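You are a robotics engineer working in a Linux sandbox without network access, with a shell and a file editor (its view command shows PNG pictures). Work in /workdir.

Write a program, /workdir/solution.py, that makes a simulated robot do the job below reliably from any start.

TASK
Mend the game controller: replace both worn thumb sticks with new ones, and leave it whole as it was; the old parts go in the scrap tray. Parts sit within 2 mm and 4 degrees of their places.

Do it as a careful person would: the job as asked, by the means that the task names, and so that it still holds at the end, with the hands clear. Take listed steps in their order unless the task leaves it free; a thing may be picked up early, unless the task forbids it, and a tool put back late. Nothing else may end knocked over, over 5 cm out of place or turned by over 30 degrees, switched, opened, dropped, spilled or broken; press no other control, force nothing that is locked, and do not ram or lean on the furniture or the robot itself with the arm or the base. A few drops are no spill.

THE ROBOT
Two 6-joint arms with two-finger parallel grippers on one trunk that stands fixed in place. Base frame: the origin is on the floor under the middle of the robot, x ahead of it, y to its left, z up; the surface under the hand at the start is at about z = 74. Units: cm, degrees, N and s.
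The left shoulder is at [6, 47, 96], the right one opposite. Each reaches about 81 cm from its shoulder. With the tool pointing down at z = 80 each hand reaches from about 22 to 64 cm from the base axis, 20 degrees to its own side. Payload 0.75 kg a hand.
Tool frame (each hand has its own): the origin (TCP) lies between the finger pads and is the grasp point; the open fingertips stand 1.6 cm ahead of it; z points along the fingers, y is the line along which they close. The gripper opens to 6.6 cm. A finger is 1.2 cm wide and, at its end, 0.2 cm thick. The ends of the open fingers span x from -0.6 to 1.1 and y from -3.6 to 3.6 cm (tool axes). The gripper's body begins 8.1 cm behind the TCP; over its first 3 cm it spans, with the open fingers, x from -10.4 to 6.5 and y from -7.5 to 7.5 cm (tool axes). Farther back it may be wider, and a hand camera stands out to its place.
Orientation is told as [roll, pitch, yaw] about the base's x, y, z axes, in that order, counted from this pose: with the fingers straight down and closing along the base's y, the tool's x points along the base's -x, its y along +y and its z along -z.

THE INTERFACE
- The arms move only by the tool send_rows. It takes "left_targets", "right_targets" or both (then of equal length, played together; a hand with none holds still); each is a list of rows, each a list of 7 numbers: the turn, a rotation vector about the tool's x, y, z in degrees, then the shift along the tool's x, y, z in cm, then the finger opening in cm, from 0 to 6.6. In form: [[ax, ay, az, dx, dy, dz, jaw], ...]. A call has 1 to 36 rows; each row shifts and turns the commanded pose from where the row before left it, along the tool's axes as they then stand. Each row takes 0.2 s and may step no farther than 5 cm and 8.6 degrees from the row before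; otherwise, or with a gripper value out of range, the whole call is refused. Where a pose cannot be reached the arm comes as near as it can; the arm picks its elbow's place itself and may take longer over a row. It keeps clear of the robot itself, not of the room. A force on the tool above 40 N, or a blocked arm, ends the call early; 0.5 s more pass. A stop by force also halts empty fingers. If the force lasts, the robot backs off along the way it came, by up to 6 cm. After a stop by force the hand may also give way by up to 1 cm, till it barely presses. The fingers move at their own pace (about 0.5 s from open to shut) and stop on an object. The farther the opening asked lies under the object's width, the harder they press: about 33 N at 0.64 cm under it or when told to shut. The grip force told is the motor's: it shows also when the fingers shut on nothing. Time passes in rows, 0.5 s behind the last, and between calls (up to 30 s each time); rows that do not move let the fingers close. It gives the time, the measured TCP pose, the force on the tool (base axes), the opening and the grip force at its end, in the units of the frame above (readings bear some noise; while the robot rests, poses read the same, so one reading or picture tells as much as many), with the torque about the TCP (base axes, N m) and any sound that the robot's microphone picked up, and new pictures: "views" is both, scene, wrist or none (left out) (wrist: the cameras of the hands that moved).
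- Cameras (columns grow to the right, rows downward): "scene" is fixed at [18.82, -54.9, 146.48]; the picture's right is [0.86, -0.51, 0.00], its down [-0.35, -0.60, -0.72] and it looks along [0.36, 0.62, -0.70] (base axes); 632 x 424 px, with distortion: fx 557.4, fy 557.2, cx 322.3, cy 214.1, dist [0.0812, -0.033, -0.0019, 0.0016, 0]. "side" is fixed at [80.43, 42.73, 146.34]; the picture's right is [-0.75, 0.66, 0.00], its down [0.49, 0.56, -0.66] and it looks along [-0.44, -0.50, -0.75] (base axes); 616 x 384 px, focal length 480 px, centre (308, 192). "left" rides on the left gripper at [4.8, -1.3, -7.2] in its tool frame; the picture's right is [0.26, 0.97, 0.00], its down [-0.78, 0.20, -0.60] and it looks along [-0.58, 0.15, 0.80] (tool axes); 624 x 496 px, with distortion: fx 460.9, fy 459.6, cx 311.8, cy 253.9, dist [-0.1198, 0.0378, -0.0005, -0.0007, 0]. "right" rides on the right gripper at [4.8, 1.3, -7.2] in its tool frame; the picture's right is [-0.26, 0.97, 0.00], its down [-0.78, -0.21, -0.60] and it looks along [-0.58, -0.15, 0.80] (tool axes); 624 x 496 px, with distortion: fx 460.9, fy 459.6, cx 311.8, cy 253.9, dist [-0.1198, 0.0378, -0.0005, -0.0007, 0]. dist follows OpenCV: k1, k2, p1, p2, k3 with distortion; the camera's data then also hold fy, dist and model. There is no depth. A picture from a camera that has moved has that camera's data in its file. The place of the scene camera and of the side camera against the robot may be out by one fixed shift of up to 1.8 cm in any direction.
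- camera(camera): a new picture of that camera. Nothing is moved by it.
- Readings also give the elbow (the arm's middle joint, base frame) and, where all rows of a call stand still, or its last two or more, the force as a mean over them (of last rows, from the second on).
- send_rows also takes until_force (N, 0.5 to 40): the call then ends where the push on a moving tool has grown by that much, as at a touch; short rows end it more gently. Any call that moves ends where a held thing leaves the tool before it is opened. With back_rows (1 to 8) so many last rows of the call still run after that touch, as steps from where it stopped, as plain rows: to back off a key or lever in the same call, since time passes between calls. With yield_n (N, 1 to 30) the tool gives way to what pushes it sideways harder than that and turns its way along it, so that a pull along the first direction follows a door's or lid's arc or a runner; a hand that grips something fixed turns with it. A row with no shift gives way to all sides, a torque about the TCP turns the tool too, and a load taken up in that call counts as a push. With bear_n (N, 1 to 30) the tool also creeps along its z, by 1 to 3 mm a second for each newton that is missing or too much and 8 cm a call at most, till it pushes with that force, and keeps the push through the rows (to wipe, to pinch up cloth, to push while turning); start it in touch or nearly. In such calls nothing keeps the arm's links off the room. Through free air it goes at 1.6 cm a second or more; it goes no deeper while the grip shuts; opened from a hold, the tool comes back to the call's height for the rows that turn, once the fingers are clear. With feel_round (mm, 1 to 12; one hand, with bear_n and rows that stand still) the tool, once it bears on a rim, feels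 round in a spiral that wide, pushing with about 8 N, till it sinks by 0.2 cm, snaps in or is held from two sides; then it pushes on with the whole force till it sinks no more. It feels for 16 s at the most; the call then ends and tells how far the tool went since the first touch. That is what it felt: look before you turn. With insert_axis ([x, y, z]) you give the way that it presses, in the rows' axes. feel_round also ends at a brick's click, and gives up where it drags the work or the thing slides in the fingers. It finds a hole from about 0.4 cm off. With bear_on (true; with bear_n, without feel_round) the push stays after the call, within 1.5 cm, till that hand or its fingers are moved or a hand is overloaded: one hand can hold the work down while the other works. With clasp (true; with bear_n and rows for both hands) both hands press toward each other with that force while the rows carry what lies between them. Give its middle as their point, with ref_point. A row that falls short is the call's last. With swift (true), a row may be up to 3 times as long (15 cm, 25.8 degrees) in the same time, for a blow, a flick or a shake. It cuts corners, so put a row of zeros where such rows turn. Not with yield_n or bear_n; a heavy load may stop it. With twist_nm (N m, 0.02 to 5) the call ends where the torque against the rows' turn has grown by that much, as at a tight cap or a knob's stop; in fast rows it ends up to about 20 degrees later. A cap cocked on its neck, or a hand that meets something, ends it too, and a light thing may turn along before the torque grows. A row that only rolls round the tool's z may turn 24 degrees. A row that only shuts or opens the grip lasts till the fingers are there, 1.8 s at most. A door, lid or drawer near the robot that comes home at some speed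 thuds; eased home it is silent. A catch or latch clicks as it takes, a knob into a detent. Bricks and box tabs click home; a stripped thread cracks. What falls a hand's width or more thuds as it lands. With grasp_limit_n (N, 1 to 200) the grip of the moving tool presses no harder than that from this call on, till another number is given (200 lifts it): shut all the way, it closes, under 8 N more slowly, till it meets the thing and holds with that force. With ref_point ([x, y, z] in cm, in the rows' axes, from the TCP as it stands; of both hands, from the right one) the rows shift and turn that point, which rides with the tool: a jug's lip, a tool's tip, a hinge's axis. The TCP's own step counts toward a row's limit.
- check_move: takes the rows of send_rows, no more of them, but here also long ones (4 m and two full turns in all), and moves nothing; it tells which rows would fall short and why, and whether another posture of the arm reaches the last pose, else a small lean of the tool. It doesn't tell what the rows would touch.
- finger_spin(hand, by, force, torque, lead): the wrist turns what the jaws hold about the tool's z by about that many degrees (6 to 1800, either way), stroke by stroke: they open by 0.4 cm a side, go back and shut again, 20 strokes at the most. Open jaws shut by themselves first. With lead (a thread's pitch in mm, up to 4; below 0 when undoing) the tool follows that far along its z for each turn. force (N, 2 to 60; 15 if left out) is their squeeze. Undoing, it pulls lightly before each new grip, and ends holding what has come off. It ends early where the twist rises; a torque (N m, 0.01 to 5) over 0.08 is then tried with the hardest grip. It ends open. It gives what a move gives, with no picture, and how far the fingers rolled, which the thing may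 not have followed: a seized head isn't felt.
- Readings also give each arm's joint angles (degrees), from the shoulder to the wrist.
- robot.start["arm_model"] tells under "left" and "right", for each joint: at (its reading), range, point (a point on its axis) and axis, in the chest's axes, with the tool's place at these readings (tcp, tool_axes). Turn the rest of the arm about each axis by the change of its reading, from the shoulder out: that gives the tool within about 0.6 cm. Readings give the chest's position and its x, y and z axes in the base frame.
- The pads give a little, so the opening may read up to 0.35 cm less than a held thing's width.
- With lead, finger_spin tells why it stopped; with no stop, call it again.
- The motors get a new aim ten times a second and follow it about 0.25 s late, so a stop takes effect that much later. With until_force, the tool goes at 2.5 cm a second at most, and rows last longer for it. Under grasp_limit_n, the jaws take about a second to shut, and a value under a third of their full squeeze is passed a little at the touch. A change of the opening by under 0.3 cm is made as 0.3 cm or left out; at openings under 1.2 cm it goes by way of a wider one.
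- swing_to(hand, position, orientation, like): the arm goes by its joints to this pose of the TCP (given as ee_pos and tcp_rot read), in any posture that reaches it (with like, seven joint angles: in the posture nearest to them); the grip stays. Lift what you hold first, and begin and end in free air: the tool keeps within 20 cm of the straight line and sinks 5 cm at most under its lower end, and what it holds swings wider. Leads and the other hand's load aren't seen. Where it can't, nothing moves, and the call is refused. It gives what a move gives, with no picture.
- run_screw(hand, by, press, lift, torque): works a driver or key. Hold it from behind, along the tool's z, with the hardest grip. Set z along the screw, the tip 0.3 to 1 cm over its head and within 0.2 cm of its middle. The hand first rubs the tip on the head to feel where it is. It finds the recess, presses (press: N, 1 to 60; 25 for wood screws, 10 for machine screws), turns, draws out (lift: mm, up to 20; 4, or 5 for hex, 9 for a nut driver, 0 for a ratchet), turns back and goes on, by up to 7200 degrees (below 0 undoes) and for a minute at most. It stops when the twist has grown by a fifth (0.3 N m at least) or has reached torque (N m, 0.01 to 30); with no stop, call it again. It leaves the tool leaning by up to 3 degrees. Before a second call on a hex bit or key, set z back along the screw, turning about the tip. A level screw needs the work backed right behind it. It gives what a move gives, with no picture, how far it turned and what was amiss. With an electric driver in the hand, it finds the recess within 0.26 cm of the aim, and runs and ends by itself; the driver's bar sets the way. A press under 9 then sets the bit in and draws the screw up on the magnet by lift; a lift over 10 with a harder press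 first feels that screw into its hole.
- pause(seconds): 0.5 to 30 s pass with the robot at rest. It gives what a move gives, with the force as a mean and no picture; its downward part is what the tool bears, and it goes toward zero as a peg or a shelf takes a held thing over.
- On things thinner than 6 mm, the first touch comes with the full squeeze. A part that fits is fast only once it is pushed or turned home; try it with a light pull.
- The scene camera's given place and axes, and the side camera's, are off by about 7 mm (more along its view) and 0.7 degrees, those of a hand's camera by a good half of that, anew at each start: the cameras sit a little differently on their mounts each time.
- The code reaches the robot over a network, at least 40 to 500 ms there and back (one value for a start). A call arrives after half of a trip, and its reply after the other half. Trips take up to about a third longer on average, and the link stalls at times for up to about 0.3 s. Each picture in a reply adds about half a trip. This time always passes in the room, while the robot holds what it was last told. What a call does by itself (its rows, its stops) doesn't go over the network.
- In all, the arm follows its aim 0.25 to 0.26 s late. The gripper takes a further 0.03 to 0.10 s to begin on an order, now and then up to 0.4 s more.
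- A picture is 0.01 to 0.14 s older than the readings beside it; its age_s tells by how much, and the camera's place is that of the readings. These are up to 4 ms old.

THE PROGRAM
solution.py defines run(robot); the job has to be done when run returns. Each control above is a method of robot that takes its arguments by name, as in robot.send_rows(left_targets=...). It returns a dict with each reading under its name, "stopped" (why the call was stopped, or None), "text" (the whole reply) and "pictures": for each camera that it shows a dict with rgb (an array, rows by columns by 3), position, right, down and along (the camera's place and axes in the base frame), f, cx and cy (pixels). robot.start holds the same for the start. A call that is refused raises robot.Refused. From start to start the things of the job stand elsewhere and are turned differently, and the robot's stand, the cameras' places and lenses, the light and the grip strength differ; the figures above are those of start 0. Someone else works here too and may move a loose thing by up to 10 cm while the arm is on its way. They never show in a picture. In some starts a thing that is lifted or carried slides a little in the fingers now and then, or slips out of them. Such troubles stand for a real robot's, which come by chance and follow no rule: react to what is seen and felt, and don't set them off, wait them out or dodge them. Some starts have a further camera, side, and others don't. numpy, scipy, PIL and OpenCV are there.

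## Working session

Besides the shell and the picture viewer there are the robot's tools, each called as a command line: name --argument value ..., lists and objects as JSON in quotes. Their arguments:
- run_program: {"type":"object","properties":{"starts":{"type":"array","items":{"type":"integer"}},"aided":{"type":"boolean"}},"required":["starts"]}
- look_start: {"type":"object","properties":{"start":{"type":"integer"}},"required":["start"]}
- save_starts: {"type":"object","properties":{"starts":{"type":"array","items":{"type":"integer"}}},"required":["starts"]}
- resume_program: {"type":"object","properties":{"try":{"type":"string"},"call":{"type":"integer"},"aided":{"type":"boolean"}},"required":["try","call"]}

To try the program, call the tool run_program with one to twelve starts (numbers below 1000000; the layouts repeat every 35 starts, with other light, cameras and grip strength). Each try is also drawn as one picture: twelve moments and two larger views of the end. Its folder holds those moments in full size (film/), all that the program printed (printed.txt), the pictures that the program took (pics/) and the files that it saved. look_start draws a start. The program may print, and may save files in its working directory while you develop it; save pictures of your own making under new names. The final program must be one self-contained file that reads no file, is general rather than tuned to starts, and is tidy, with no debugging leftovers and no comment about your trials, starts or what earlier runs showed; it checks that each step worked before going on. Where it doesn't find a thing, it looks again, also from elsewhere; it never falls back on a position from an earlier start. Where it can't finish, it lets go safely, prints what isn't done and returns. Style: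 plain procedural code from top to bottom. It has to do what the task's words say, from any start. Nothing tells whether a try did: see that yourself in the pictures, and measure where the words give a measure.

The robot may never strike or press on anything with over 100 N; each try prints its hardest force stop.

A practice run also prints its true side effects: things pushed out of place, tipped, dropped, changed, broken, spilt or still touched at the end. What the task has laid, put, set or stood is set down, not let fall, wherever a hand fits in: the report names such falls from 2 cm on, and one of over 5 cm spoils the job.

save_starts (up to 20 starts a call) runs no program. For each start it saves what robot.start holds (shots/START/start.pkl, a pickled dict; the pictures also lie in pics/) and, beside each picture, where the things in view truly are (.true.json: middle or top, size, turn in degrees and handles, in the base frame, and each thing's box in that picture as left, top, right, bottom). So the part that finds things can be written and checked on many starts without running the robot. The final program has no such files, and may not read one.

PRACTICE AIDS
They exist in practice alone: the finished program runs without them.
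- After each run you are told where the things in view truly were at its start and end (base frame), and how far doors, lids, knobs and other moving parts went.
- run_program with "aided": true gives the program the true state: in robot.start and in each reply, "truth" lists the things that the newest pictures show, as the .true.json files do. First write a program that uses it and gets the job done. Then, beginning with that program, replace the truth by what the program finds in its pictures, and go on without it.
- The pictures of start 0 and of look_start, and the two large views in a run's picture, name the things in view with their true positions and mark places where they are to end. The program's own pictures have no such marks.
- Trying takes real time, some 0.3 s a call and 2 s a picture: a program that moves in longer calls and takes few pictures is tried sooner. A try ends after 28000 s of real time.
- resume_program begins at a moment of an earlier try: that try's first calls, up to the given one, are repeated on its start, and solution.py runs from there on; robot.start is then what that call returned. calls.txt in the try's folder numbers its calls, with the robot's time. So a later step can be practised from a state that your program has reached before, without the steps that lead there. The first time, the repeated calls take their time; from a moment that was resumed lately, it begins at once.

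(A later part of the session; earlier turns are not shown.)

```bash
cd /workdir; cat t80.py; cat t75.py; wc -l src/*.py; diff <(cat src_v9/f_plan.py) src/f_plan.py; diff src_v9/g_act.py src/g_act.py; diff src_v9/h_job.py src/h_job.py; diff src_v9/e_look.py src/e_look.py
```

```text
from off import *
import time,pickle,dev_sol as P
d='runs/074_start274'
s,out=pickle.load(open('/tmp/s274.pkl','rb'));S.update(s)
W=S['lying']['controller']=pose(40.66,0.67,74.5,-98.1);S['holding']=True
pics=[pic(d,int(f.split('/')[-1][:3])) for f in sorted(glob.glob(d+'/pics/0[0-3]*_[lr]*.png'))[2:]][2:12]
map_table(*np.any([laid_flat(q,0)[1:] for q in pics],axis=0))
T=S['lying']['plate']=pose(27.79,7.83,74.39,-131.9);g=fitting_grip('plate')
way=between('left',raised(T@g,3.5),raised(W@SEAT['plate']@g,3),1.5)
print('plate vs holder on the way',[round(float(clearance(points_of('plate',G@inv(g)),holder(W))),1) for G in way])
print('fit ease',plan_fitting('plate',T,W)[1])
def fake(name,plan,v):
    print('  SHIFT',name,v,plan and (plan[0],show(plan[1]),show(plan[2])))
    if v<-2: raise Trouble('no way')
    S['lying'][name]=plan[2]
P.shift=fake
t=time.time();lay_ready('plate',W,holder(W));print(time.time()-t,plan_fitting('plate',S['lying']['plate'],W)[1])
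S['holding']=False
for n in (431,434):
    S['lying']['controller']=W;p=pic(d,n)
    T=S['lying']['plate']=fallen_parts(p,'plate',38,4,-100,[])[0];t=time.time();check_controller(p);print(show(T),show(S['lying']['controller']),time.time()-t)
    t=time.time();pl,v=plan_relaying('plate');print(ways_to_take('plate')[1],v,pl and (pl[0],show(pl[1]),show(pl[2])),time.time()-t)
import pickle,glob,sys,time,copy,numpy as np
import final_v4 as A, dev_sol as B
from multiprocessing import Pool
def plans(M,f):
    s,k=pickle.load(open(f,'rb'));M.S.clear();M.S.update(copy.deepcopy({a:b for a,b in s.items() if a!='log'}));S=M.S;S.setdefault('fallen',set());out=[]
    def fake(name,plan,v):
        if v<-2: raise M.Trouble('no way')
        out.append((name,plan[0],B.show(plan[1]),B.show(plan[2]),round(float(v),1)));S['lying'][name]=plan[2]
    M.shift=fake
    n=int(f.split('/s')[-1][:-4])
    if n+1>=len(M.STEPS): return out
    words,step,*arg=M.STEPS[n+1]
    try:
        if step is M.take_off:
            if not S['holding']: M.arrange();S['holding']=True
            spot,v=M.plan_parking(arg[0]);out.append((B.show(spot),round(float(v),1)))
        elif step is M.put_on:
            W=S['lying']['controller'];M.lay_ready(arg[0],W,M.holder(W));(g,seat),v=M.plan_fitting(arg[0],S['lying'][arg[0]],W);out.append((B.show(g),round(float(v),1)))
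        elif step is M.scrap:
            S['holding']=False;p,v=M.plan_in_stages(arg[0],M.tray_spots,range(0,360,90));out.append((p[0],B.show(p[1]),B.show(p[2]),round(float(v),1)))
    except Exception as e: out.append(repr(e))
    return out
def one(f):
    t=time.time();a=plans(A,f);t1=time.time();b=plans(B,f)
    return f,a,b,t1-t,time.time()-t1
if __name__=='__main__':
    fs=sorted(glob.glob('runs/04[89]*/s[0-9]*.pkl')+glob.glob('runs/05[01]*/s[0-9]*.pkl'))
    with Pool(4) as p: R=p.map(one,fs,1)
    print(len(R),'states',sum(r[3] for r in R),sum(r[4] for r in R),'errors',sum(any(isinstance(x,str) for x in r[2]) for r in R),'empty',sum(not r[2] for r in R))
    for f,a,b,*_ in R:
        if a!=b: print(f,'\n  old',a,'\n  new',b)
  170 src/a_geo.py
  164 src/b_vis.py
  117 src/c_parts.py
  156 src/d_mot.py
  218 src/e_look.py
  207 src/f_plan.py
  430 src/g_act.py
  365 src/h_job.py
   76 src/z_dev.py
 1903 total
38,39c38,39
< def obstacles_for(hand, *without):
<     return solids(*without) + (holder(S["lying"]["controller"]) if S["holding"] and hand == "left" else [])
---
> def other_hand(hand):
>     return holder(S["lying"]["controller"]) if S["holding"] and hand == "left" else []
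131,133c131,134
< def carrying_ease(hand, name, grip, A, B, obstacles, allowance=0):
<     """The ease of taking a part from A to B in one grip. The allowance makes up for a cramped start."""
<     jaw, width = openings(name, grip)
---
> def carrying_ease(hand, name, grip, A, B, around, holding, allowance=0):
>     """The ease of taking a part from A to B in one grip, over the things around and past the holding hand.
>     The allowance makes up for a cramped start."""
>     (jaw, width), obstacles = openings(name, grip), around + holding
143c144,147
<     return least if least < -2 else min(least + allowance, end)
---
>     if least < -2:
>         return least
>     room = clearance(np.concatenate([points_of(name, raised(G @ inv(grip), -1.5)) for G in way]), holding) - 0.7
>     return min(least + allowance, end, room, 4 * room)
148c152
<     T, obstacles = S["lying"][name], {hand: obstacles_for(hand, name, *without) for hand in HANDS}
---
>     T, obstacles = S["lying"][name], {hand: solids(name, *without) + other_hand(hand) for hand in HANDS}
160c164
<     T, obstacles = S["lying"][name], {hand: obstacles_for(hand, name) for hand in HANDS}
---
>     T, around = S["lying"][name], solids(name)
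167c171
<                   lambda o: carrying_ease(o[0], name, o[1], T, o[2], obstacles[o[0]], allowance))
---
>                   lambda o: carrying_ease(o[0], name, o[1], T, o[2], around, other_hand(o[0]), allowance))
175c179
<     yaws, obstacles = yaw_of(W) + np.array([0, -30, 15, -60, -85]), solids("controller") + holder(W)
---
>     yaws, obstacles = yaw_of(W) + np.array([0, -30, 15, -60, -85]), (solids("controller"), holder(W))
178c182
<         spot, value = choose(spots, lambda T: carrying_ease("left", name, fitting_grip(name), W @ SEAT[name], T, obstacles))
---
>         spot, value = choose(spots, lambda T: carrying_ease("left", name, fitting_grip(name), W @ SEAT[name], T, *obstacles))
188,189c192,193
<     obstacles = solids(name, "controller") + holder(W)
<     return choose(options, lambda o: carrying_ease("left", name, o[0], T, W @ o[1], obstacles))
---
>     obstacles = solids(name, "controller"), holder(W)
>     return choose(options, lambda o: carrying_ease("left", name, o[0], T, W @ o[1], *obstacles))
31a32,39
> def check_controller(picture):
>     """Keep the controller's place up to date, as a mishap may have pushed it."""
>     W = S["lying"]["controller"]
>     seen = see(picture, "controller", W, 4, 8)
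>     if seen is not None and apart(seen, W) > 1.5:
>         S["lying"]["controller"] = level(seen, W[2, 3])
> 
> 
53a62,63
>             if name in S["fallen"] - {"controller"}:
>                 check_controller(picture)
116c126
<     obstacles = obstacles_for(hand)
---
>     obstacles = solids() + other_hand(hand)
201c211,212
<     S[hand].update(load=name, width=opening(hand), held=inv(where(hand)) @ (T if seen is None else seen))
---
>     held = inv(where(hand)) @ (T if seen is None else seen)
>     S[hand].update(load=name, width=opening(hand), held=held, gripped=held)
231a243
>     S[hand]["firm"] = T is not None and norm(gap(S[hand]["gripped"], S[hand]["held"])[:3]) < 6
140a141,142
>         if name in GATE and not in_place and not S["left"]["firm"]:
>             raise Trouble(f"the {name} has turned in the fingers")
```

```bash
cd /workdir; cat src/f_plan.py
```

```text
# ---------------------------------------------------------------- planning
# S["lying"] holds the poses of the things on the table, S["fitted"] the names of the parts in
# the controller, S["mat"] where the table has been seen free. An ease of zero is good; at -2
# the hand touches something or the arm is at a limit.

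STAND = [(np.eye(4), box(-20, 19, -80, 80, 0, 86)), (np.eye(4), box(-20, 17.5, -80, 80, 0, 89))]
WORK_YAWS = (-102, -110, -92)
REST = {"left": pose(34, 35, TABLE + 25, 80, 20), "right": pose(34, -35, TABLE + 25, -80, 20)}


def place_of(name):
    return S["lying"]["controller"] @ SEAT[name] if name in S["fitted"] else S["lying"].get(name)


def solids_of(name, T):
    parts = S["fitted"] if name == "controller" else ()
    return [(T, B) for B in SOLID[kind_of(name)]] + [solid for part in parts for solid in solids_of(part, T @ SEAT[part])]


def points_of(name, T):
    return carry(T, box_points(SOLID[kind_of(name)], 1.2))


def solids(*without):
    return [solid for name, T in S["lying"].items() if name not in without for solid in solids_of(name, T)]


def in_tray(name):
    return abs((inv(S["lying"]["tray"]) @ S["lying"][name])[:2, 3]).max() < 5.5


def holder(W):
    return [(W @ HOLD, B) for B in hand_boxes(3.0)]


def other_hand(hand):
    return holder(S["lying"]["controller"]) if S["holding"] and hand == "left" else []


def depth(mask):
    """How far each cell lies inside the mask, small holes aside."""
    mask = cv2.morphologyEx(mask.astype(np.uint8), cv2.MORPH_CLOSE, np.ones((7, 7)))
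    return cv2.distanceTransform(np.pad(mask, 1), cv2.DIST_L2, 5)[1:-1, 1:-1] * CELL


def map_table(mat, blue_mat):
    """Keep how far each cell lies inside the mat, and how far ahead the table is free."""
    for name, T in S["lying"].items():
        points = carry(inv(T), GRID)[..., :2]
        for B in SOLID[kind_of(name)]:
            mat = mat | np.all((points > B[0, :2] - 2) & (points < B[1, :2] + 2), axis=2)
    S["mat"] = depth(mat)
    far = np.max(GRID[..., 0] * (depth(mat | blue_mat) > 1.5), axis=0, initial=50)
    S["far"] = cv2.erode(far[None], np.ones((1, 17)))[0]


def ease(hand, G, jaw, obstacles, margin=2.5):
    """The least of a hand pose's margins: to the arm's limits, to the robot's stand and the obstacles, and
    to whatever stands leaning back beyond the free table."""
    span, angles, _ = posture(hand, frame(S[hand]["tilt"].T @ G[:3, :3], G[:3, 3]))
    least = min(60.6 - span, (-9 - angles[1]) / 2.5, (120 - abs(angles[3])) / 8, (angles[4] - 2) / 8, (126 - angles[4]) / 5,
                (175 - abs(angles[5])) / 8) - margin
    if least < -2:
        return least
    points = carry(G, hand_points(jaw))
    ahead = np.min(S["far"][cells(points)[1]] + 0.5 * (points[:, 2] - TABLE) - points[:, 0])
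    middles = np.array([T[:3, :3] @ (B[0] + B[1]) / 2 + T[:3, 3] for T, B in STAND + obstacles])
    room = min(clearance(points, STAND + obstacles), clearance(middles, [(G, B) for B in BODY]) - 0.9) - 0.5
    return min(least, ahead, room, 4 * room)


def choose(options, score):
    """An early option that scores well, else the first that scores zero, else the best. Gives its score too."""
    best = None, -99
    for n, option in enumerate(options):
        value = score(option)
        if value > best[1] + 0.1:
            best = option, value
        if best[1] >= max(0, 0.5 - n / 200):
            break
    return best


def free_spots(name, near, yaws, obstacles, hands=("left",), reach=64):
    """Poses within the hands' reach where a part has mat and room around it, the nearest first."""
    points = points_of(name, pose())
    places = GRID[::6, ::6, :2][S["mat"][::6, ::6] > 3]
    for hand in hands:
        places = places[norm(places - SHOULDER[hand][:2], axis=1) < reach]
    for x, y in places[np.argsort(norm(places - near[:2, 3], axis=1))]:
        for yaw in yaws:
            T = pose(x, y, near[2, 3], yaw)
            placed = carry(T, points)
            if S["mat"][cells(placed)].min() > 2 and clearance(placed, obstacles) > 2.5:
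                yield T


def fitting_grip(name, twist=0):
    return pose(0, 0, GRIP[kind_of(name)][0], 180 + twist, 20)


def openings(name, grip):
    """The fingers' opening before and after they close on a part in this grip."""
    return GRIP[name + " bridge" if name in GATE and abs(grip[0, 1]) > 0.7 else kind_of(name)][1:]


def carrying_grips(name):
    """The usual ways to grip a lying part. A toppled stick is taken by its base, best with the hand
    leaning toward its cap, or else end to end."""
    T, z = S["lying"][name], GRIP[kind_of(name)][0]
    if toppled(T):
        by_base = [pose(z=0.25, pitch=lean - tilt_of(T)) @ pose(z=-0.35, yaw=yaw) for lean in (35, 10, -15, -38) for yaw in (0, 180)]
        return by_base + [pose(z=1.2, pitch=-90) @ pose(z=-0.2, yaw=yaw, pitch=lean) for lean in (15, -15, 38, -38) for yaw in (90, -90)]
    pitches, yaws = ((20, 35), range(0, 360, 30)) if name in STICKS else ((20, 35, 0, -20), (180, 0))
    return [pose(0, 0, z + 0.15 * (pitch > 20), yaw, pitch) for pitch in pitches for yaw in yaws]


def cramped_grips(name):
    """Further ways to grip a part that lies close to something, or at the edge of the hands' reach."""
    if name in GATE:
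        middle = pose(0, SEAT["new 1"][1, 3] - SEAT[name][1, 3], GRIP[name + " bridge"][0])
        return [middle @ pose(yaw=yaw) @ pose(-pitch / 80, 0, 0.17 * (abs(pitch) > 20), 0, pitch)
                for pitch in (20, 0, -20, 39, -39) for yaw in (90, -90)]
    if name in STICKS and not toppled(S["lying"][name]):
        return [pose(0, 0, GRIP["new"][0] + 0.15, yaw, pitch) for pitch in (15, 35, -20, -35, 44) for yaw in range(0, 360, 15)]
    return []


def carrying_ease(hand, name, grip, A, B, around, holding, allowance=0):
    """The ease of taking a part from A to B in one grip, over the things around and past the holding hand.
    The allowance makes up for a cramped start."""
    (jaw, width), obstacles = openings(name, grip), around + holding
    end = (45 - max(tilt_of(A @ grip), tilt_of(B @ grip))) / 1.5
    if end > -2:
        end = min(end, ease(hand, B @ grip, min(jaw, width + 1.5), obstacles))
    least = end if end < -2 else min(end, ease(hand, A @ grip, jaw, obstacles))
    if least < -2:
        return least - 3
    start = raised(A @ grip, 5)
    way = between(hand, start, raised(B @ grip, 5), 3)
    least = min(least, 27 - len(way), *(ease(hand, G, jaw, obstacles) for G in [start, *way[::-2]]))
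    if least < -2:
        return least
    room = clearance(np.concatenate([points_of(name, raised(G @ inv(grip), -1.5)) for G in way]), holding) - 0.7
    return min(least + allowance, end, room, 4 * room)


def ways_to_take(name, grips=(), without=()):
    """Hands and grips for a lying part, each with its ease, and the best ease."""
    T, obstacles = S["lying"][name], {hand: solids(name, *without) + other_hand(hand) for hand in HANDS}
    takes, best = [], -99
    for group in [grips] if grips else [carrying_grips(name), cramped_grips(name)]:
        if best < -1:
            takes += [(hand, grip, min(ease(hand, above(T @ grip, dz), openings(name, grip)[0], obstacles[hand]) for dz in (0, 5)))
                      for hand in HANDS for grip in group]
            best = max(value for *_, value in takes)
    return takes, best


def plan_shift(name, spots, grips=()):
    """A hand, a grip and one of the spots to carry a lying part to, and their ease."""
    T, around = S["lying"][name], solids(name)
    takes, best = ways_to_take(name, grips)
    if best < -2:
        return None, best
    allowance = max(0, 0.5 - best)
    takes = [(hand, grip) for hand, grip, value in takes if value + allowance >= 0]
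    return choose(((hand, grip, spot) for spot in spots for hand, grip in takes),
                  lambda o: carrying_ease(o[0], name, o[1], T, o[2], around, other_hand(o[0]), allowance))


def plan_parking(name):
    """Where to lay a part that comes off, and the ease: a worn stick toward the tray, the others beside the
    controller, and not at arm's length if there is room nearer."""
    W = S["lying"]["controller"]
    near = level(S["lying"]["tray"], W[2, 3]) if name in WORN else W @ pose(-18, 0)
    yaws, obstacles = yaw_of(W) + np.array([0, -30, 15, -60, -85]), (solids("controller"), holder(W))
    for reach in (64,) if name in WORN else (56, 60, 64):
        spots = free_spots(name, near, yaws, solids() + holder(W), reach=reach)
        spot, value = choose(spots, lambda T: carrying_ease("left", name, fitting_grip(name), W @ SEAT[name], T, *obstacles))
        if value > -0.5:
            break
    return spot, value


def plan_fitting(name, T, W, twists=(0, -15, 15, -30)):
    """A grip on a part at T and the seat to press it into, and their ease. A stick fits either way round."""
    turns = [(twist, flip) for twist in twists for flip in (0, 180)] if name in NEW else [(0, 0)]
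    options = [(fitting_grip(name, twist + flip), SEAT[name] @ pose(yaw=flip)) for twist, flip in turns]
    obstacles = solids(name, "controller"), holder(W)
    return choose(options, lambda o: carrying_ease("left", name, o[0], T, W @ o[1], *obstacles))


def work_ease(W):
    """The ease of holding the controller at W and working on it."""
    obstacles = solids("controller", *NEW)
    return min(ease("right", W @ HOLD, 5.5, obstacles, 3), (20 - abs(wrap(yaw_of(W) + 100))) / 10,
               *(ease("left", W @ SEAT[name] @ fitting_grip(name), 6.6, obstacles, 4.5) for name in WORN))


def plan_work():
    """Where the controller is to lie for the work."""
    W = S["lying"]["controller"]
    spots = free_spots("controller", W, WORK_YAWS, solids("controller", *NEW))
    return W if work_ease(W) >= -0.5 else choose(spots, work_ease)[0]
```

```bash
cd /workdir; sed -n 1,365p src/h_job.py
```

```text
# ---------------------------------------------------------------- taking the controller apart

def pop():
    """Pull a gripped part harder, a little at a time, till its catches let go. If it binds, so that the controller
    rises with it, press both down again and give up: at once the first time, later with each new try."""
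    start, caught = where("left"), S["caught"]
    move("left", raised(start, 0.2), step=0.1, touching=True)
    for _ in range(16):
        check_load("left")
        rise = where("left")[2, 3] - start[2, 3]
        bound = S["caught"] == len(S["fitted"]) and push("left") < -6.5
        if bound and rise > min(0.3 + 0.3 * S["tries"], 1.3):
            break
        if S["caught"] < caught or rise > 1.0 and not bound:
            say("   POP", _, gap(start, where("left"))[3:], "pop" * (S["caught"] < caught))  #DEV
            return
        slide("left", 0.25)
    move("left", start, step=0.3, touching=True)
    for force in (16, 2):
        shove("left", force - push("left"))
    raise Trouble(f"the {S['left']['load']} does not come loose")


def stir(radius):
    """Circle the fingertips ever wider by turning the hand about its wrist."""
    aim = S["left"]["aim"]
    wrist = carry(aim, (0.36, 0, 21.55))
    turns = [turn(np.degrees((0.1 + radius * t) / 21.55) * np.array([np.cos(20 * t), np.sin(20 * t), 0])) for t in np.linspace(0, 1, 32)]
    send("left", [frame(R, wrist - R @ wrist) @ aim for R in turns] + [aim] * 2)


def caps_stayed(before, after, W, lift):
    """Whether both caps look as they did in their seats, rather than lifted with the part."""
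    for name in WORN:
        cap = W @ SEAT[name] @ pose(z=2.39)
        pattern = patch_of(before, cap)[12:-12, 12:-12]
        seated, lifted = (cv2.matchTemplate(patch_of(after, raised(cap, dz)), pattern, cv2.TM_CCOEFF_NORMED).max() for dz in (0, lift))
        say("   CAP", name, seated, lifted)  #DEV
        if lifted > seated:
            return False
    return True


def thread_up(name):
    """Lift the loosened plate or retainer past the caps, which only just fit its openings."""
    gate, room = GATE[name]
    W = S["lying"]["controller"]
    move("left", placing("left", raised(W @ SEAT[name], 0.5)), step=0.3, touching=True)
    for attempt in range(20):
        before = look_at_load("left")
        seen = look(before, "caps on " + name, W, 0.2)
        W = W if seen is None else seen
        off = inv(W @ SEAT[name]) @ load_of("left")
        say("   UP", attempt, show(off), seen is None)  #DEV
        if attempt and max(abs(off[0, 3]), abs(off[1, 3]) + 2.3 * abs(off[1, 0])) < room * (1 + attempt / 5):
            slide("left", gate + 0.5 - off[2, 3])
            for radius in (0.2, 0.3):
                say("   TRY", show(inv(W @ SEAT[name]) @ load_of("left")))  #DEV
                if (inv(W @ SEAT[name]) @ load_of("left"))[2, 3] < gate + 0.2:
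                    stir(radius)
            lift = (inv(W @ SEAT[name]) @ load_of("left"))[2, 3] - gate
            if lift > 0.2:
                slide("left", 0.9 - lift)
                after = take_picture("left")
                lift = (inv(W @ SEAT[name]) @ load_of("left"))[2, 3] - gate
                say("   PASS", lift); truth("worn", "game")  #DEV
                if lift > 0.5 and caps_stayed(before, after, W, lift):
                    slide("left", 3.0 - gate - lift)
                    return
        approach("left", placing("left", raised(W @ SEAT[name], gate - 0.22)), gate / 2)
    raise Trouble(f"the {name} does not pass the caps")


def check_seats():
    """See that the worn sticks still stand in their seats."""
    S["left"]["jaw"] = 6.6
    inspect()
    picture = take_picture("left")
    for name in sorted(S["fitted"]):
        seat = place_of(name)
        T = look(picture, "worn", seat, askew=4)
        say("SEAT", name, show(None if T is None else inv(seat) @ T))  #DEV
        if T is None or apart(T, seat) > 0.6:
            S["fitted"].remove(name)
            S["fallen"].add(name)
            S["lying"][name] = seat
            raise Trouble(f"the {name} has left its seat")


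def take_off(name):
    """Pull a part off the controller and lay it on the mat."""
    if name not in S["fitted"]:
        return
    hold()
    if name in WORN and S["caught"] < len(S["fitted"]):
        check_seats()
    spot, value = plan_parking(name)
    say("PARK", name, show(spot), value)  #DEV
    if value < -2:
        raise Trouble(f"there is no room for the {name}")
    grasp("left", name, fitting_grip(name))
    if S.get("loosened") != name:
        pop()
    S["loosened"] = name
    if name in GATE:
        thread_up(name)
    S["fitted"].remove(name)
    S["caught"] = int(np.clip(S["caught"], 0, len(S["fitted"])))
    S["lying"][name] = spot
    look_at_load("left")
    set_down("left", spot)


# ---------------------------------------------------------------- putting it together

# The height of a fitted part's top, and the opening with which the fingertips press on it.
TOP = {"new": (2.39, 0), "retainer": (0.8, 3.0), "plate": (1.1, 4.4)}

# How high over its seat a part is lined up.
HOVER = {"new": 0.45, "retainer": 2.1, "plate": 1.9}


def press_home(caught):
    """Push harder till so many parts have caught, then ease off. Gives whether they have."""
    for _ in range(9):
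        if S["caught"] < caught and push("left") < 32:
            shove("left", 4)
            say("   PUSH", S["reply"]["left_contact_force"], S["caught"])  #DEV
    shove("left", 2 - push("left"))
    return S["caught"] >= caught


def press_in(name, seat):
    """Line the held part up over its seat, feel it in and press till it snaps."""
    W, in_place = S["lying"]["controller"], name in S["fitted"]
    hover, stroke = (0.4, -0.35) if in_place else (HOVER[kind_of(name)], -0.8)
    for attempt in range(7):
        picture = look_at_load("left")
        if name in GATE and not in_place and not S["left"]["firm"]:
            raise Trouble(f"the {name} has turned in the fingers")
        if name == "plate":
            seen = look(picture, "new caps", W, 0.2) if in_place else None
        else:
            seen = see(picture, "controller", W, hiding=[(kind_of(name), load_of("left"))])
        W = W if seen is None else seen
        off = inv(W @ seat) @ load_of("left")
        say("   OFF", show(off), seen is None)  #DEV
        if attempt and abs(off[:2, 3]).max() < (0.15 if in_place else 0.06):
            break
        approach("left", placing("left", raised(W @ seat, hover)), stroke)
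    S["lying"]["controller"] = W
    caught = S["caught"] + 1
    slide("left", -off[2, 3] - 0.3)
    say("   DOWN", show(inv(W @ seat) @ load_of("left")))  #DEV
    for _ in range(3):
        if S["caught"] >= caught:
            break
        feel(10, 3)
        look_at_load("left")
        off = inv(W @ seat) @ load_of("left")
        say("   FELT", show(off), S["caught"]); truth("face", "retain", "new", "game")  #DEV
        if off[2, 3] < 0.5:
            break
    return press_home(caught)


def press_on(name):
    """Press with the fingertips on a part that lies in its place."""
    top, jaw = TOP[kind_of(name)]
    S["left"]["jaw"] = 4.4
    G = inspect() @ SEAT[name] @ pose(0.45 * (name in NEW), 0, top + 0.2, 180, 20)
    say("AGAIN", name)  #DEV
    travel("left", raised(G, 2), jaw)
    come_to("left", raised(G, 0.4), 0.25)
    lower("left")
    press_home(len(S["fitted"]))
    take_picture("left"); truth("face", "retain", "new", "game")  #DEV
    move("left", raised(G, 3), step=0.8)


def square_up(name):
    """Grip a part that lies askew in its place, and press it in straight."""
    say("SQUARE", name)  #DEV
    grasp("left", name, fitting_grip(name))
    press_in(name, SEAT[name])
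    release("left", 4.8)
    inspect()
    truth("face", "retain", "new", "game")  #DEV


def make_fast():
    """If a fitted part has not caught, or was heard to come loose again, work on one after the other till it has."""
    sticks = [name for name in NEW if name in S["fitted"]]
    uppermost = [name for name in ("plate", "retainer") if name in S["fitted"]][:1] or sticks
    for remedy, names in ((press_on, uppermost), (square_up, uppermost), (press_on, sticks)):
        for name in names:
            if S["caught"] < len(S["fitted"]):
                hold()
                remedy(name)
    if S["caught"] < len(S["fitted"]):
        raise Trouble("a part lies loose in the controller")
    S["caught"] = len(S["fitted"])


def put_on(name):
    """Fetch a part from the mat and snap it into the controller."""
    if name in S["fitted"]:
        return make_fast()
    W = S["lying"]["controller"]
    lay_ready(name, W, holder(W))
    hold()
    W = S["lying"]["controller"]
    (grip, seat), value = plan_fitting(name, S["lying"][name], W)
    say("FIT", name, show(grip), value)  #DEV
    grasp("left", name, grip)
    carry_over("left", W @ seat)
    for _ in range(2):
        snapped = press_in(name, seat)
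        threaded = name in GATE and (inv(S["lying"]["controller"] @ seat) @ load_of("left"))[2, 3] < 0.7
        if snapped or threaded:
            break
    else:
        raise Trouble(f"the {name} does not snap in")
    S["fitted"].add(name)
    del S["lying"][name]
    release("left", 4.8)
    say("   HOME", show(inv(W @ seat) @ where("left")))  #DEV
    inspect()
    truth("face", "retain", "new", "game")  #DEV
    make_fast()


# ---------------------------------------------------------------- the job

def begin(robot):
    S.update(robot=robot, left={}, right={}, lying={}, fitted={"plate", "retainer", *WORN}, holding=False,
             missed=set(), fallen=set(), caught=4, far=np.full(GRID.shape[1], 50.0))
    note(robot.start)
    for hand in HANDS:
        arm = S[hand]
        arm.update(aim=read(hand), jaw=6.6, load=None, tilt=np.eye(3), side=np.zeros(6), sag=np.zeros(6), miss=np.zeros(6), play=PLAY)


def measure_cameras():
    """Measure each hand's camera against its fingers, against another background if need be."""
    for hand in HANDS:
        S[hand]["eye"], quality = find_fingers(take_picture(hand))
        for place in SWEEP[hand][:3]:
            if quality < 0.7:
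                S[hand]["eye"], quality = find_fingers(view_from_above(hand, *place))


def tray_spots():
    tray = S["lying"]["tray"]
    for x, y in ((2.2, 2.2), (-2.2, -2.2), (2.2, -2.2), (-2.2, 2.2)):
        if all(apart(tray @ pose(x, y), S["lying"][name]) > 4 for name in WORN):
            yield from (level(tray @ pose(x, y, 0, yaw), tray[2, 3] + 0.4) for yaw in range(0, 360, 45))


def tray_view(picture, spot):
    """Where to hold a stick, turned as at its spot, for the hand's camera to see most of the tray."""
    hand, tray = picture["hand"], S["lying"]["tray"]

    def worth(T):
        G = placing(hand, T)
        seen = showing(picture, inv(G @ S[hand]["eye"]) @ tray, EDGES["tray"], fingers_in(picture))
        return min(seen.sum(), 120) - 2 * apart(T, spot) + 50 * min(0, ease(hand, G, 2.0, solids(S[hand]["load"])))
    return max((frame(spot[:3, :3], carry(tray, (x, y, 4.6))) for x in range(-8, 9, 2) for y in range(-8, 9, 2)), key=worth)


def scrap(name):
    """Set a worn stick down in the tray, handing it on across the mat if need be."""
    if in_tray(name):
        return
    let_go()
    plan, value = plan_in_stages(name, tray_spots, range(0, 360, 90))
    if value < -2:
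        raise Trouble(f"there is no way to get the {name} into the tray")
    hand, grip, spot = plan
    say("SCRAP", name, hand, show(grip), show(spot), value)  #DEV
    use(hand)
    grasp(hand, name, grip)
    tray = S["lying"]["tray"]
    carry_over(hand, tray_view(look_at_load(hand), spot))
    say("   VIEW", show(inv(tray) @ where(hand)), showing(dict(look_at_load(hand)), inv(where(hand) @ S[hand]["eye"]) @ tray, EDGES["tray"], fingers_in(dict(hand=hand, jaw=1.69))).sum())  #DEV
    seen = find(hand, "tray", tray, 2.5, 4)
    set_down(hand, level(seen @ inv(tray) @ spot, seen[2, 3] + 0.4))


def put_back():
    """Lay the controller where it was found."""
    make_fast()
    let_go()
    W, home = S["lying"]["controller"], S["home"]
    free = clearance(points_of("controller", home), solids("controller")) > 0.5
    if free and (apart(W, home) > 2.5 or twisted(W, home) > 15):
        shift("controller", *plan_shift("controller", [home]))
    if S["caught"] < len(S["fitted"]):
        raise Trouble("a part of the controller came loose")


def recover():
    """After a mishap: set down what a hand still holds, let go, and look for what was missed."""
    for hand in HANDS:
        name = S[hand]["load"]
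        if name in S["fitted"]:
            lower(hand)
            release(hand)
            let_go()
        elif name:
            set_down(hand, S["lying"][name])
        elif (hand == "left" or not S["holding"]) and where(hand)[2, 3] < TABLE + 8:
            release(hand)
    if S["tries"] > 1:
        let_go()
    for name in S["missed"] - S["fallen"]:
        search(name)
    for name in list(S["fallen"]):
        retrieve(name)


def withdraw():
    """Set down what is still held, let go and take the hands clear."""
    for hand in HANDS:
        if S[hand]["load"]:
            lower(hand)
            release(hand)
    let_go()
    for hand in HANDS:
        travel(hand, REST[hand], 6.6)


def attempt(step, *arguments):
    """Do a step; after a mishap, put things right and try it again. Gives whether it was done."""
    for tries in range(10):
        S["tries"] = tries
        try:
            if tries and step is not withdraw:
                recover()
            step(*arguments)
            return True
        except (Trouble, S["robot"].Refused) as trouble:
            print(f"Trouble: {trouble}.")
            say("TROUBLE", trouble); take_picture("left"); truth("")  #DEV
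    return False


STEPS = [("measure the hand cameras", measure_cameras), ("find the parts", survey),
         *((f"take the {name} off", take_off, name) for name in ("plate", "retainer", *WORN)),
         *((f"put the {name} on", put_on, name) for name in (*NEW, "retainer", "plate")),
         *((f"put the {name} in the tray", scrap, name) for name in WORN), ("put the controller back", put_back)]


def run(robot):
    begin(robot)
    for n, (_, *step) in enumerate(STEPS):
        if not attempt(*step):
            print("Not done:", "; ".join(words for words, *_ in STEPS[n:]))
            break
    else:
        print("Both thumb sticks are replaced, and the worn ones are in the scrap tray.")
    if not attempt(withdraw):
        print("Not done: take the hands clear")
```

```bash
cd /workdir; sed -n 1,430p src/g_act.py
```

```text
# ---------------------------------------------------------------- finding things

SWEEP = {"left": [(44, 30), (44, 18), (44, 6), (44, -8), (61, -2), (63, 14), (63, 30), (32, 24), (32, 6)],
         "right": [(40, -8), (55, -8), (50, -22)]}


def viewpoint(hand, x, y):
    """A pose high over the table from which the hand's camera sees the place x, y beside the fingers."""
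    side = 1 if hand == "left" else -1
    aim = np.array([x, y + 6 * side]) - SHOULDER[hand][:2]
    place = aim * min(1, 53 / norm(aim))
    return frame(turn(lean_to(np.r_[place - aim, 60])) @ pose(yaw=80 * side, pitch=32)[:3, :3],
                 (*(SHOULDER[hand][:2] + place), TABLE + 28))


def view_from_above(hand, x, y):
    use(hand)
    travel(hand, viewpoint(hand, x, y), 6.6)
    return take_picture(hand)


def seen_again(picture, name):
    """Where a stick stands in this picture, so that it is not taken for its twin."""
    T = see(picture, name, place_of(name), 2.5)
    if T is not None and name in S["lying"]:
        S["lying"][name] = T
    return place_of(name) if T is None else T


def check_controller(picture):
    """Keep the controller's place up to date, as a mishap may have pushed it."""
    W = S["lying"]["controller"]
    seen = see(picture, "controller", W, 4, 8)
    if seen is not None and apart(seen, W) > 1.5:
        S["lying"]["controller"] = level(seen, W[2, 3])


def search(name):
    """Find a thing on the table: where it was last, then all over the mat. A part that does not show by its
    colour is next sought as a fallen one, by its edges alone."""
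    kind, last = kind_of(name), S["lying"].get(name)
    views = [(hand, *place) for hand in (HANDS[::-1] if kind == "tray" else HANDS) for place in SWEEP[hand]]
    if last is not None:
        views.sort(key=lambda view: norm(last[:2, 3] - view[1:]) + 20 * (view[0] == "right" and S["holding"]))
        views.insert(0, (views[0][0], *last[:2, 3]))
    twins = [other for other in STICKS if other != name and kind_of(other) == kind and place_of(other) is not None]
    opened = name == "controller" and "plate" not in S["fitted"]
    for hand, x, y in views:
        picture = view_from_above(hand, x, y)
        if name in S["fallen"] or opened:
            taken = [(kind, seen_again(picture, twin)) for twin in twins]
            found = fallen_parts(picture, "board" if opened else kind, x, y, yaw_of(last), taken)
        else:
            found = [T for T in sightings(picture, kind) if all(apart(T, place_of(twin)) > 3 for twin in twins)]
        if found:
            T = found[0] if last is None else min(found, key=lambda T: apart(T, last))
            flipped = kind == "retainer" and twisted(T, last) > 90
            S["lying"][name] = (T if name in S["fallen"] else level(T, TABLE)) @ pose(yaw=180 * flipped)
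            S["missed"].discard(name)
            if name in S["fallen"] - {"controller"}:
                check_controller(picture)
            return
    if last is not None and kind != "tray":
        S["fallen"].add(name)
    raise Trouble(f"the {name} was not found")


def survey():
    """Find the tray, the controller and the new sticks, and map the free mat."""
    right, left = ([view_from_above(hand, *place) for place in SWEEP[hand][:7]] for hand in HANDS[::-1])
    for name, pictures in (("controller", right), ("tray", right), ("controller", left)):
        found = [(apart(T, eye_of(picture)), T) for picture in pictures for T in sightings(picture, name)]
        if found:
            S["lying"][name] = level(min(found, key=lambda f: f[0])[1], TABLE)
    sticks = []
    for seen in sorted((sightings(picture, "new") for picture in left), key=len, reverse=True):
        sticks += [T for T in seen if all(apart(T, other) > 4.5 for other in sticks)]
    S["lying"].update(zip(NEW, (level(T, TABLE) for T in sticks)))
    for name in ("controller", "tray", *NEW):
        if name not in S["lying"]:
            search(name)
    S["home"] = S["lying"]["controller"]
    map_table(*np.any([laid_flat(picture, 0)[1:] for picture in right + left], axis=0))
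    dump(right + left)  #DEV


def see(picture, name, guess, reach=0.4, twist=0, hiding=(), turns=(0,)):
    """Where a part is, be it on the table or in the controller. Gives None if it is not near the guess."""
    kind, others = kind_of(name), list(hiding)
    if name == "controller" or name in S["fitted"]:
        W = guess @ inv(SEAT[name])
        others += [(kind_of(other), W @ SEAT[other]) for other in S["fitted"] - {"plate", kind}]
        if kind != "retainer" and "plate" not in S["fitted"]:
            W = look(picture, "board", W, reach, twist, others=others)
            return None if W is None else W @ SEAT[name]
    return look(picture, kind, guess, reach, twist, others=others, turns=turns, askew=8 * (name in S["fallen"]))


def find(hand, name, guess, reach=0.4, twist=0, otherwise="missed"):
    """Look at a part that must be near the guess, and keep its place."""
    T = see(take_picture(hand), name, guess, reach, twist, turns=(0, 90) if name in NEW and not toppled(guess) else (0,))
    if T is None:
        S[otherwise].add("controller" if name in S["fitted"] else name)
        raise Trouble(f"the {name} is not where it was")
    if name in S["fitted"]:
        S["lying"]["controller"] = T @ inv(SEAT[name])
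    else:
        S["lying"][name] = T
    return T


# ---------------------------------------------------------------- handling things

def overhead(hand, G):
    """The upright pose high above G and nearer the shoulder, with the wrist turned as it is at G."""
    reach = G[:2, 3] - SHOULDER[hand][:2]
    T = pose(*SHOULDER[hand][:2] + reach * min(1, 43 / norm(reach)), TABLE + 24, yaw_of(G))
    return T @ pose(yaw=posture(hand, T)[1][5] - posture(hand, G)[1][5])


def travel(hand, G, jaw):
    """Take the empty hand to G: straight across if there is room, else by way of the open air."""
    A, B = (raised(T, max(0, TABLE + 6.5 - T[2, 3])) for T in (where(hand), G))
    obstacles = solids() + other_hand(hand)
    routes = [A, B], [A, overhead(hand, A), overhead(hand, B), B]
    direct, round_about = (min(ease(hand, T, jaw, obstacles, 0.7) for ends in zip(route, route[1:])
                               for T in between(hand, *ends, 3)) for route in routes)
    S[hand]["jaw"] = jaw
    if "stopped" in move(hand, *routes[int(direct < min(0, round_about - 0.2))], G, step=3.5):
        raise Trouble(f"the {hand} hand was stopped on its way")


def use(hand):
    """Clear the way for one hand."""
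    other = HANDS[hand == "left"]
    if hand == "right":
        let_go()
    if not (other == "right" and S["holding"]) and apart(where(other), REST[other]) > 3:
        travel(other, REST[other], 6.6)


def hold():
    """The right hand grips a handle and presses the controller onto the table."""
    if S["holding"]:
        if push("right") < 10:
            shove("right", 18 - push("right"))
        return
    arrange()
    use("right")
    W = S["lying"]["controller"]
    travel("right", W @ pose(0.3, -2, 8) @ HOLD, 5.5)
    W = find("right", "controller", W, 2.5, 8)
    for back in (4, 1.5):
        move("right", W @ HOLD @ pose(z=back), step=1.5)
        W = find("right", "controller", W, 0.8)
    for _ in range(2):
        move("right", W @ HOLD, step=0.5)
    S["holding"] = True
    set_jaw("right", 0)
    if abs(opening("right") - 3.0) > 0.4:
        raise Trouble("the handle was not gripped")
    shove("right", 18)
    inspect(2.5)


def let_go():
    """The right hand leaves the handle, if it holds it."""
    if S["holding"]:
        S["holding"] = False
        shove("right", 1 - push("right"))
        set_jaw("right", 5.5)
        move("right", where("right") @ pose(z=3), raised(where("right") @ pose(z=3), 4), step=1)


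def inspect(reach=0.4):
    """Look at the controller from where the work on it is done."""
    W = S["lying"]["controller"]
    travel("left", W @ pose(0, 0, 6.5, 180, 20), S["left"]["jaw"])
    return find("left", "controller", W, reach, 8 if reach > 1 else 0)


def come_to(hand, G, tolerance):
    """Come down to G, and again till the hand is close enough to it."""
    for _ in range(4):
        approach(hand, G, -0.8)
        miss = gap(where(hand), G)[3:]
        if max(norm(miss[:2]), abs(miss[2])) < tolerance or miss[2] < -1:
            break
    if norm(miss) > 3 * tolerance:
        raise Trouble(f"the {hand} hand does not get to its part")


def grasp(hand, name, grip):
    """Close on a part, and measure how it sits in the hand."""
    jaw, width = openings(name, grip)
    guess = place_of(name)
    travel(hand, above(guess @ grip, 5), jaw)
    T = find(hand, name, guess, 1.6, 4)
    if norm(gap(guess, T)[:3]) > 45:
        raise Trouble(f"the {name} is turned otherwise than it seemed")
    come_to(hand, above(T @ grip, 2.2), 0.4)
    T = find(hand, name, T)
    come_to(hand, T @ grip, 0.17)
    set_jaw(hand, 0)
    say("   GRASPED", name, opening(hand), show(inv(T) @ where(hand)))  #DEV
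    if not (2.1 < opening(hand) < 2.8 if toppled(T) else abs(opening(hand) - width) < 0.2):
        raise Trouble(f"the {name} was not gripped")
    seen = see(take_picture(hand), name, T)
    held = inv(where(hand)) @ (T if seen is None else seen)
    S[hand].update(load=name, width=opening(hand), held=held, gripped=held)


def load_of(hand):
    """The pose of the part in the hand."""
    return where(hand) @ S[hand]["held"]


def placing(hand, T):
    """The hand's pose that brings its part to T."""
    return T @ inv(S[hand]["held"])


def check_load(hand):
    """Make sure that the part is still between the fingers."""
    name = S[hand]["load"]
    if abs(opening(hand) - S[hand]["width"]) > 0.35:
        S[hand]["load"] = None
        if name not in S["fitted"]:
            S["lying"][name] = level(load_of(hand), TABLE)
            S["fallen"].add(name)
        raise Trouble(f"the {name} slipped out of the fingers")


def look_at_load(hand):
    """Measure again how the part sits in the fingers. Gives the picture."""
    picture = take_picture(hand)
    check_load(hand)
    T = look(picture, kind_of(S[hand]["load"]), load_of(hand), 0, askew=4)
    if T is not None:
        S[hand]["held"] = inv(where(hand)) @ T
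    S[hand]["firm"] = T is not None and norm(gap(S[hand]["gripped"], S[hand]["held"])[:3]) < 6
    return picture


def lowest(name, T):
    return points_of(name, T)[:, 2].min()


def floor_under(name):
    """The table's height, as the hand that took the part has seen it."""
    return min(lowest(name, S["lying"][name]), S["lying"]["controller"][2, 3] + 1)


def carry_over(hand, target):
    """Take the held part over the target, all the way no higher than the things under it need."""
    name, held, obstacles = S[hand]["load"], S[hand]["held"], []
    floor = floor_under(name)
    for other in S["lying"].keys() - {name}:
        doubt = 0 if other == "controller" and S["holding"] else 1.3
        obstacles += [(T, B + box(-doubt, doubt, -doubt, doubt, 0, 0)) for T, B in solids_of(other, level(S["lying"][other], floor))]
    way, needed = [where(hand), *between(hand, where(hand), placing(hand, target), 1.5)], []
    for G in way:
        points = np.r_[points_of(name, G @ held), carry(G, box_points(BODY[:3]))]
        lifts = floor - points[:, 2].min() + np.linspace(1.5, 4.8, 12)
        needed.append(G[2, 3] + next((dz for dz in lifts if clearance(points + (0, 0, dz), obstacles) > 0.95), lifts[-1]))
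    needed[0], needed[-1] = max(needed[0], way[0][2, 3]), max(needed[-1], way[-1][2, 3])
    way = [raised(G, max(z - max(abs(k - n) - 1, 0) for n, z in enumerate(needed)) - G[2, 3]) for k, G in enumerate(way)]
    say("   CARRY", name, np.array([lowest(name, G @ held) - floor for G in way]).round(1))  #DEV
    for path, step in ((way[:1], 0.8), (way[1:], 2)):
        heard = move(hand, *path, step=step, flowing=True)
        check_load(hand)
        if "stopped" in heard:
            raise Trouble(f"the {hand} hand was stopped while it carried the {name}")


def lower(hand):
    """Go down till the held part bears, then take the weight off it."""
    for _ in range(14):
        z = where(hand)[2, 3]
        slide(hand, -0.5)
        short = where(hand)[2, 3] - z + 0.5
        if short > 0.3:
            slide(hand, short)
            return


def release(hand, least=3.2):
    """Open the fingers and lift them straight off. The short first lift shows where the hand drifts to."""
    G = where(hand)
    S[hand]["load"] = None
    set_jaw(hand, float(np.clip(opening(hand) + 1.5, least, 6.6)))
    move(hand, raised(G, 0.8), step=0.4)
    move(hand, raised(G, 1.2), raised(G, 4.5), step=0.8)


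def set_down(hand, spot):
    """Carry the held part to the spot, put it down, let go, and see that it lies there."""
    name = S[hand]["load"]
    carry_over(hand, spot)
    look_at_load(hand)
    move(hand, placing(hand, raised(spot, 1.5)), placing(hand, raised(spot, 1.0)), step=0.5)
    check_load(hand)
    lower(hand)
    S["lying"][name] = level(load_of(hand), load_of(hand)[2, 3])
    release(hand)
    if name not in S["fallen"]:
        find(hand, name, S["lying"][name], otherwise="fallen")


def shift(name, plan, value):
    """Carry a lying part as planned."""
    if value < -2:
        raise Trouble(f"there is no way to move the {name}")
    hand, grip, spot = plan
    say("SHIFT", name, hand, show(grip), show(S["lying"][name]), "->", show(spot), value)  #DEV
    use(hand)
    grasp(hand, name, grip)
    set_down(hand, raised(spot, floor_under(name) - lowest(name, spot)))


def make_room(name):
    """If other loose parts keep the hands from this one, lay them out of the way."""
    _, best = ways_to_take(name)
    for other in sorted(S["lying"].keys() - {name, "tray", "controller"}):
        if best > -1 or in_tray(other):
            continue
        takes, better = ways_to_take(name, without=[other])
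        if better > max(best + 0.3, -2):
            G = S["lying"][name] @ max(takes, key=lambda take: take[2])[1]
            plan = plan_relaying(other, [(G, B) for B in hand_boxes(4.4)])
            if plan[1] > -1:
                shift(other, *plan)
                best = better


def plan_in_stages(name, spots, yaws):
    """Plan to carry a part to one of the spots. If it lies badly for that, first carry it to the middle
    of the mat, where both hands can get at it."""
    start = S["lying"][name] = level(S["lying"][name], S["lying"][name][2, 3])
    make_room(name)
    plan = plan_shift(name, spots())
    if plan[1] < -1:
        for turns, reach in (yaws, 64), (yaw_of(start) + np.array([0, 25, -25]), 68):
            middle = free_spots(name, pose(40, 0, TABLE), turns, solids(name), HANDS, reach)
            plan = plan_shift(name, (T for T in middle if apart(T, start) > 3))
            if plan[1] >= -2:
                break
        shift(name, *plan)
        plan = plan_shift(name, spots())
    return plan


def lay_ready(name, W, kept):
    """See that a part is out of the way and lies so that the left hand can fit it."""
    T = S["lying"][name]
    if clearance(points_of(name, T), kept) > 1.5 and plan_fitting(name, T, W)[1] > (-0.5 if name in NEW else -1.2):
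        return
    yaws = yaw_of(W) + np.array([0, 180, -30, 150, 90, -90])

    def spots():
        free = free_spots(name, S["lying"][name], yaws[:4], solids(name) + kept)
        return (T for T in free if plan_fitting(name, T, W, [0])[1] >= 0.3)
    shift(name, *plan_in_stages(name, spots, yaws))


def arrange():
    """Lay the new sticks ready, and the controller where both hands can get at it."""
    start, W = S["lying"]["controller"], plan_work()
    if W is None:
        raise Trouble("there is no room to work on the controller")
    say("WORK", show(start), "->", show(W), work_ease(W))  #DEV
    way = [moved(start, t * gap(start, W)) for t in np.linspace(0, 1, 5)]
    for name in NEW:
        if name not in S["fitted"]:
            lay_ready(name, W, holder(W) + [solid for T in way for solid in solids_of("controller", T)])
    if W is not start:
        shift("controller", *plan_shift("controller", [W]))


def plan_relaying(name, kept=()):
    """Plan to lay a part on the free mat. A toppled stick is turned 70 degrees toward standing,
    which from its side is enough; if that cannot be reached, it is first laid where it can."""
    T, W = S["lying"][name], S["lying"]["controller"]
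    obstacles = [*solids(name), *holder(W), *kept]
    if not toppled(T):
        return plan_shift(name, free_spots(name, level(T, W[2, 3]), yaw_of(T) + np.array([0, -30, 30, -90, 90]), obstacles))
    grips = carrying_grips(name)[:2]
    middle = pose(38, np.clip(T[1, 3], -10, 10), T[2, 3])
    standing = free_spots(name, middle, range(0, 360, 30), obstacles)
    plan = plan_shift(name, (spot @ pose(pitch=tilt_of(T) - 70) for spot in standing), grips)
    if plan[1] > -1:
        return plan
    lying = (spot @ pose(pitch=tilt_of(T)) for spot in free_spots(name, middle, range(0, 360, 30), obstacles))
    handy = (spot for spot in lying if any(ease(hand, spot @ G, 4.4, obstacles) > 0.5 for hand in HANDS for G in grips))
    return plan_shift(name, handy)


def retrieve(name):
    """Find a part that has fallen, and see that it lies upright with room round it, or in its place.
    If it lies too close to another part to be gripped, that part is moved."""
    let_go()
    for _ in range(6):
        search(name)
        T, W = S["lying"][name], S["lying"]["controller"]
        if name in GATE and apart(T, W @ SEAT[name]) < 2:
            use("left")
            travel("left", W @ pose(0, 0, 7.5, 180, 20), 6.6)
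            if find("left", name, T, 1.6, 4)[2, 3] < (W @ SEAT[name])[2, 3] + 0.8:
                S["fitted"].add(name)
                del S["lying"][name]
                break
        elif name in WORN and in_tray(name):
            break
        elif tilt_of(T) < 12 and clearance(points_of(name, T), solids(name)) > 0.5:
            S["lying"][name] = level(T, TABLE)
            break
        plan = plan_relaying(name)
        nearest = min(S["lying"].keys() - {name, "tray"}, key=lambda other: clearance(points_of(name, T), solids_of(other, S["lying"][other])))
        if plan[1] >= -2 or name == "controller":
            shift(name, *plan)
        elif nearest == "controller":
            spots = free_spots("controller", W, WORK_YAWS, solids("controller"))
            shift("controller", *plan_shift("controller", (T for T in spots if work_ease(T) > -0.5)))
        else:
            shift(nearest, *plan_relaying(nearest))
    else:
        raise Trouble(f"the {name} does not come to lie upright")
    S["fallen"].remove(name)
```

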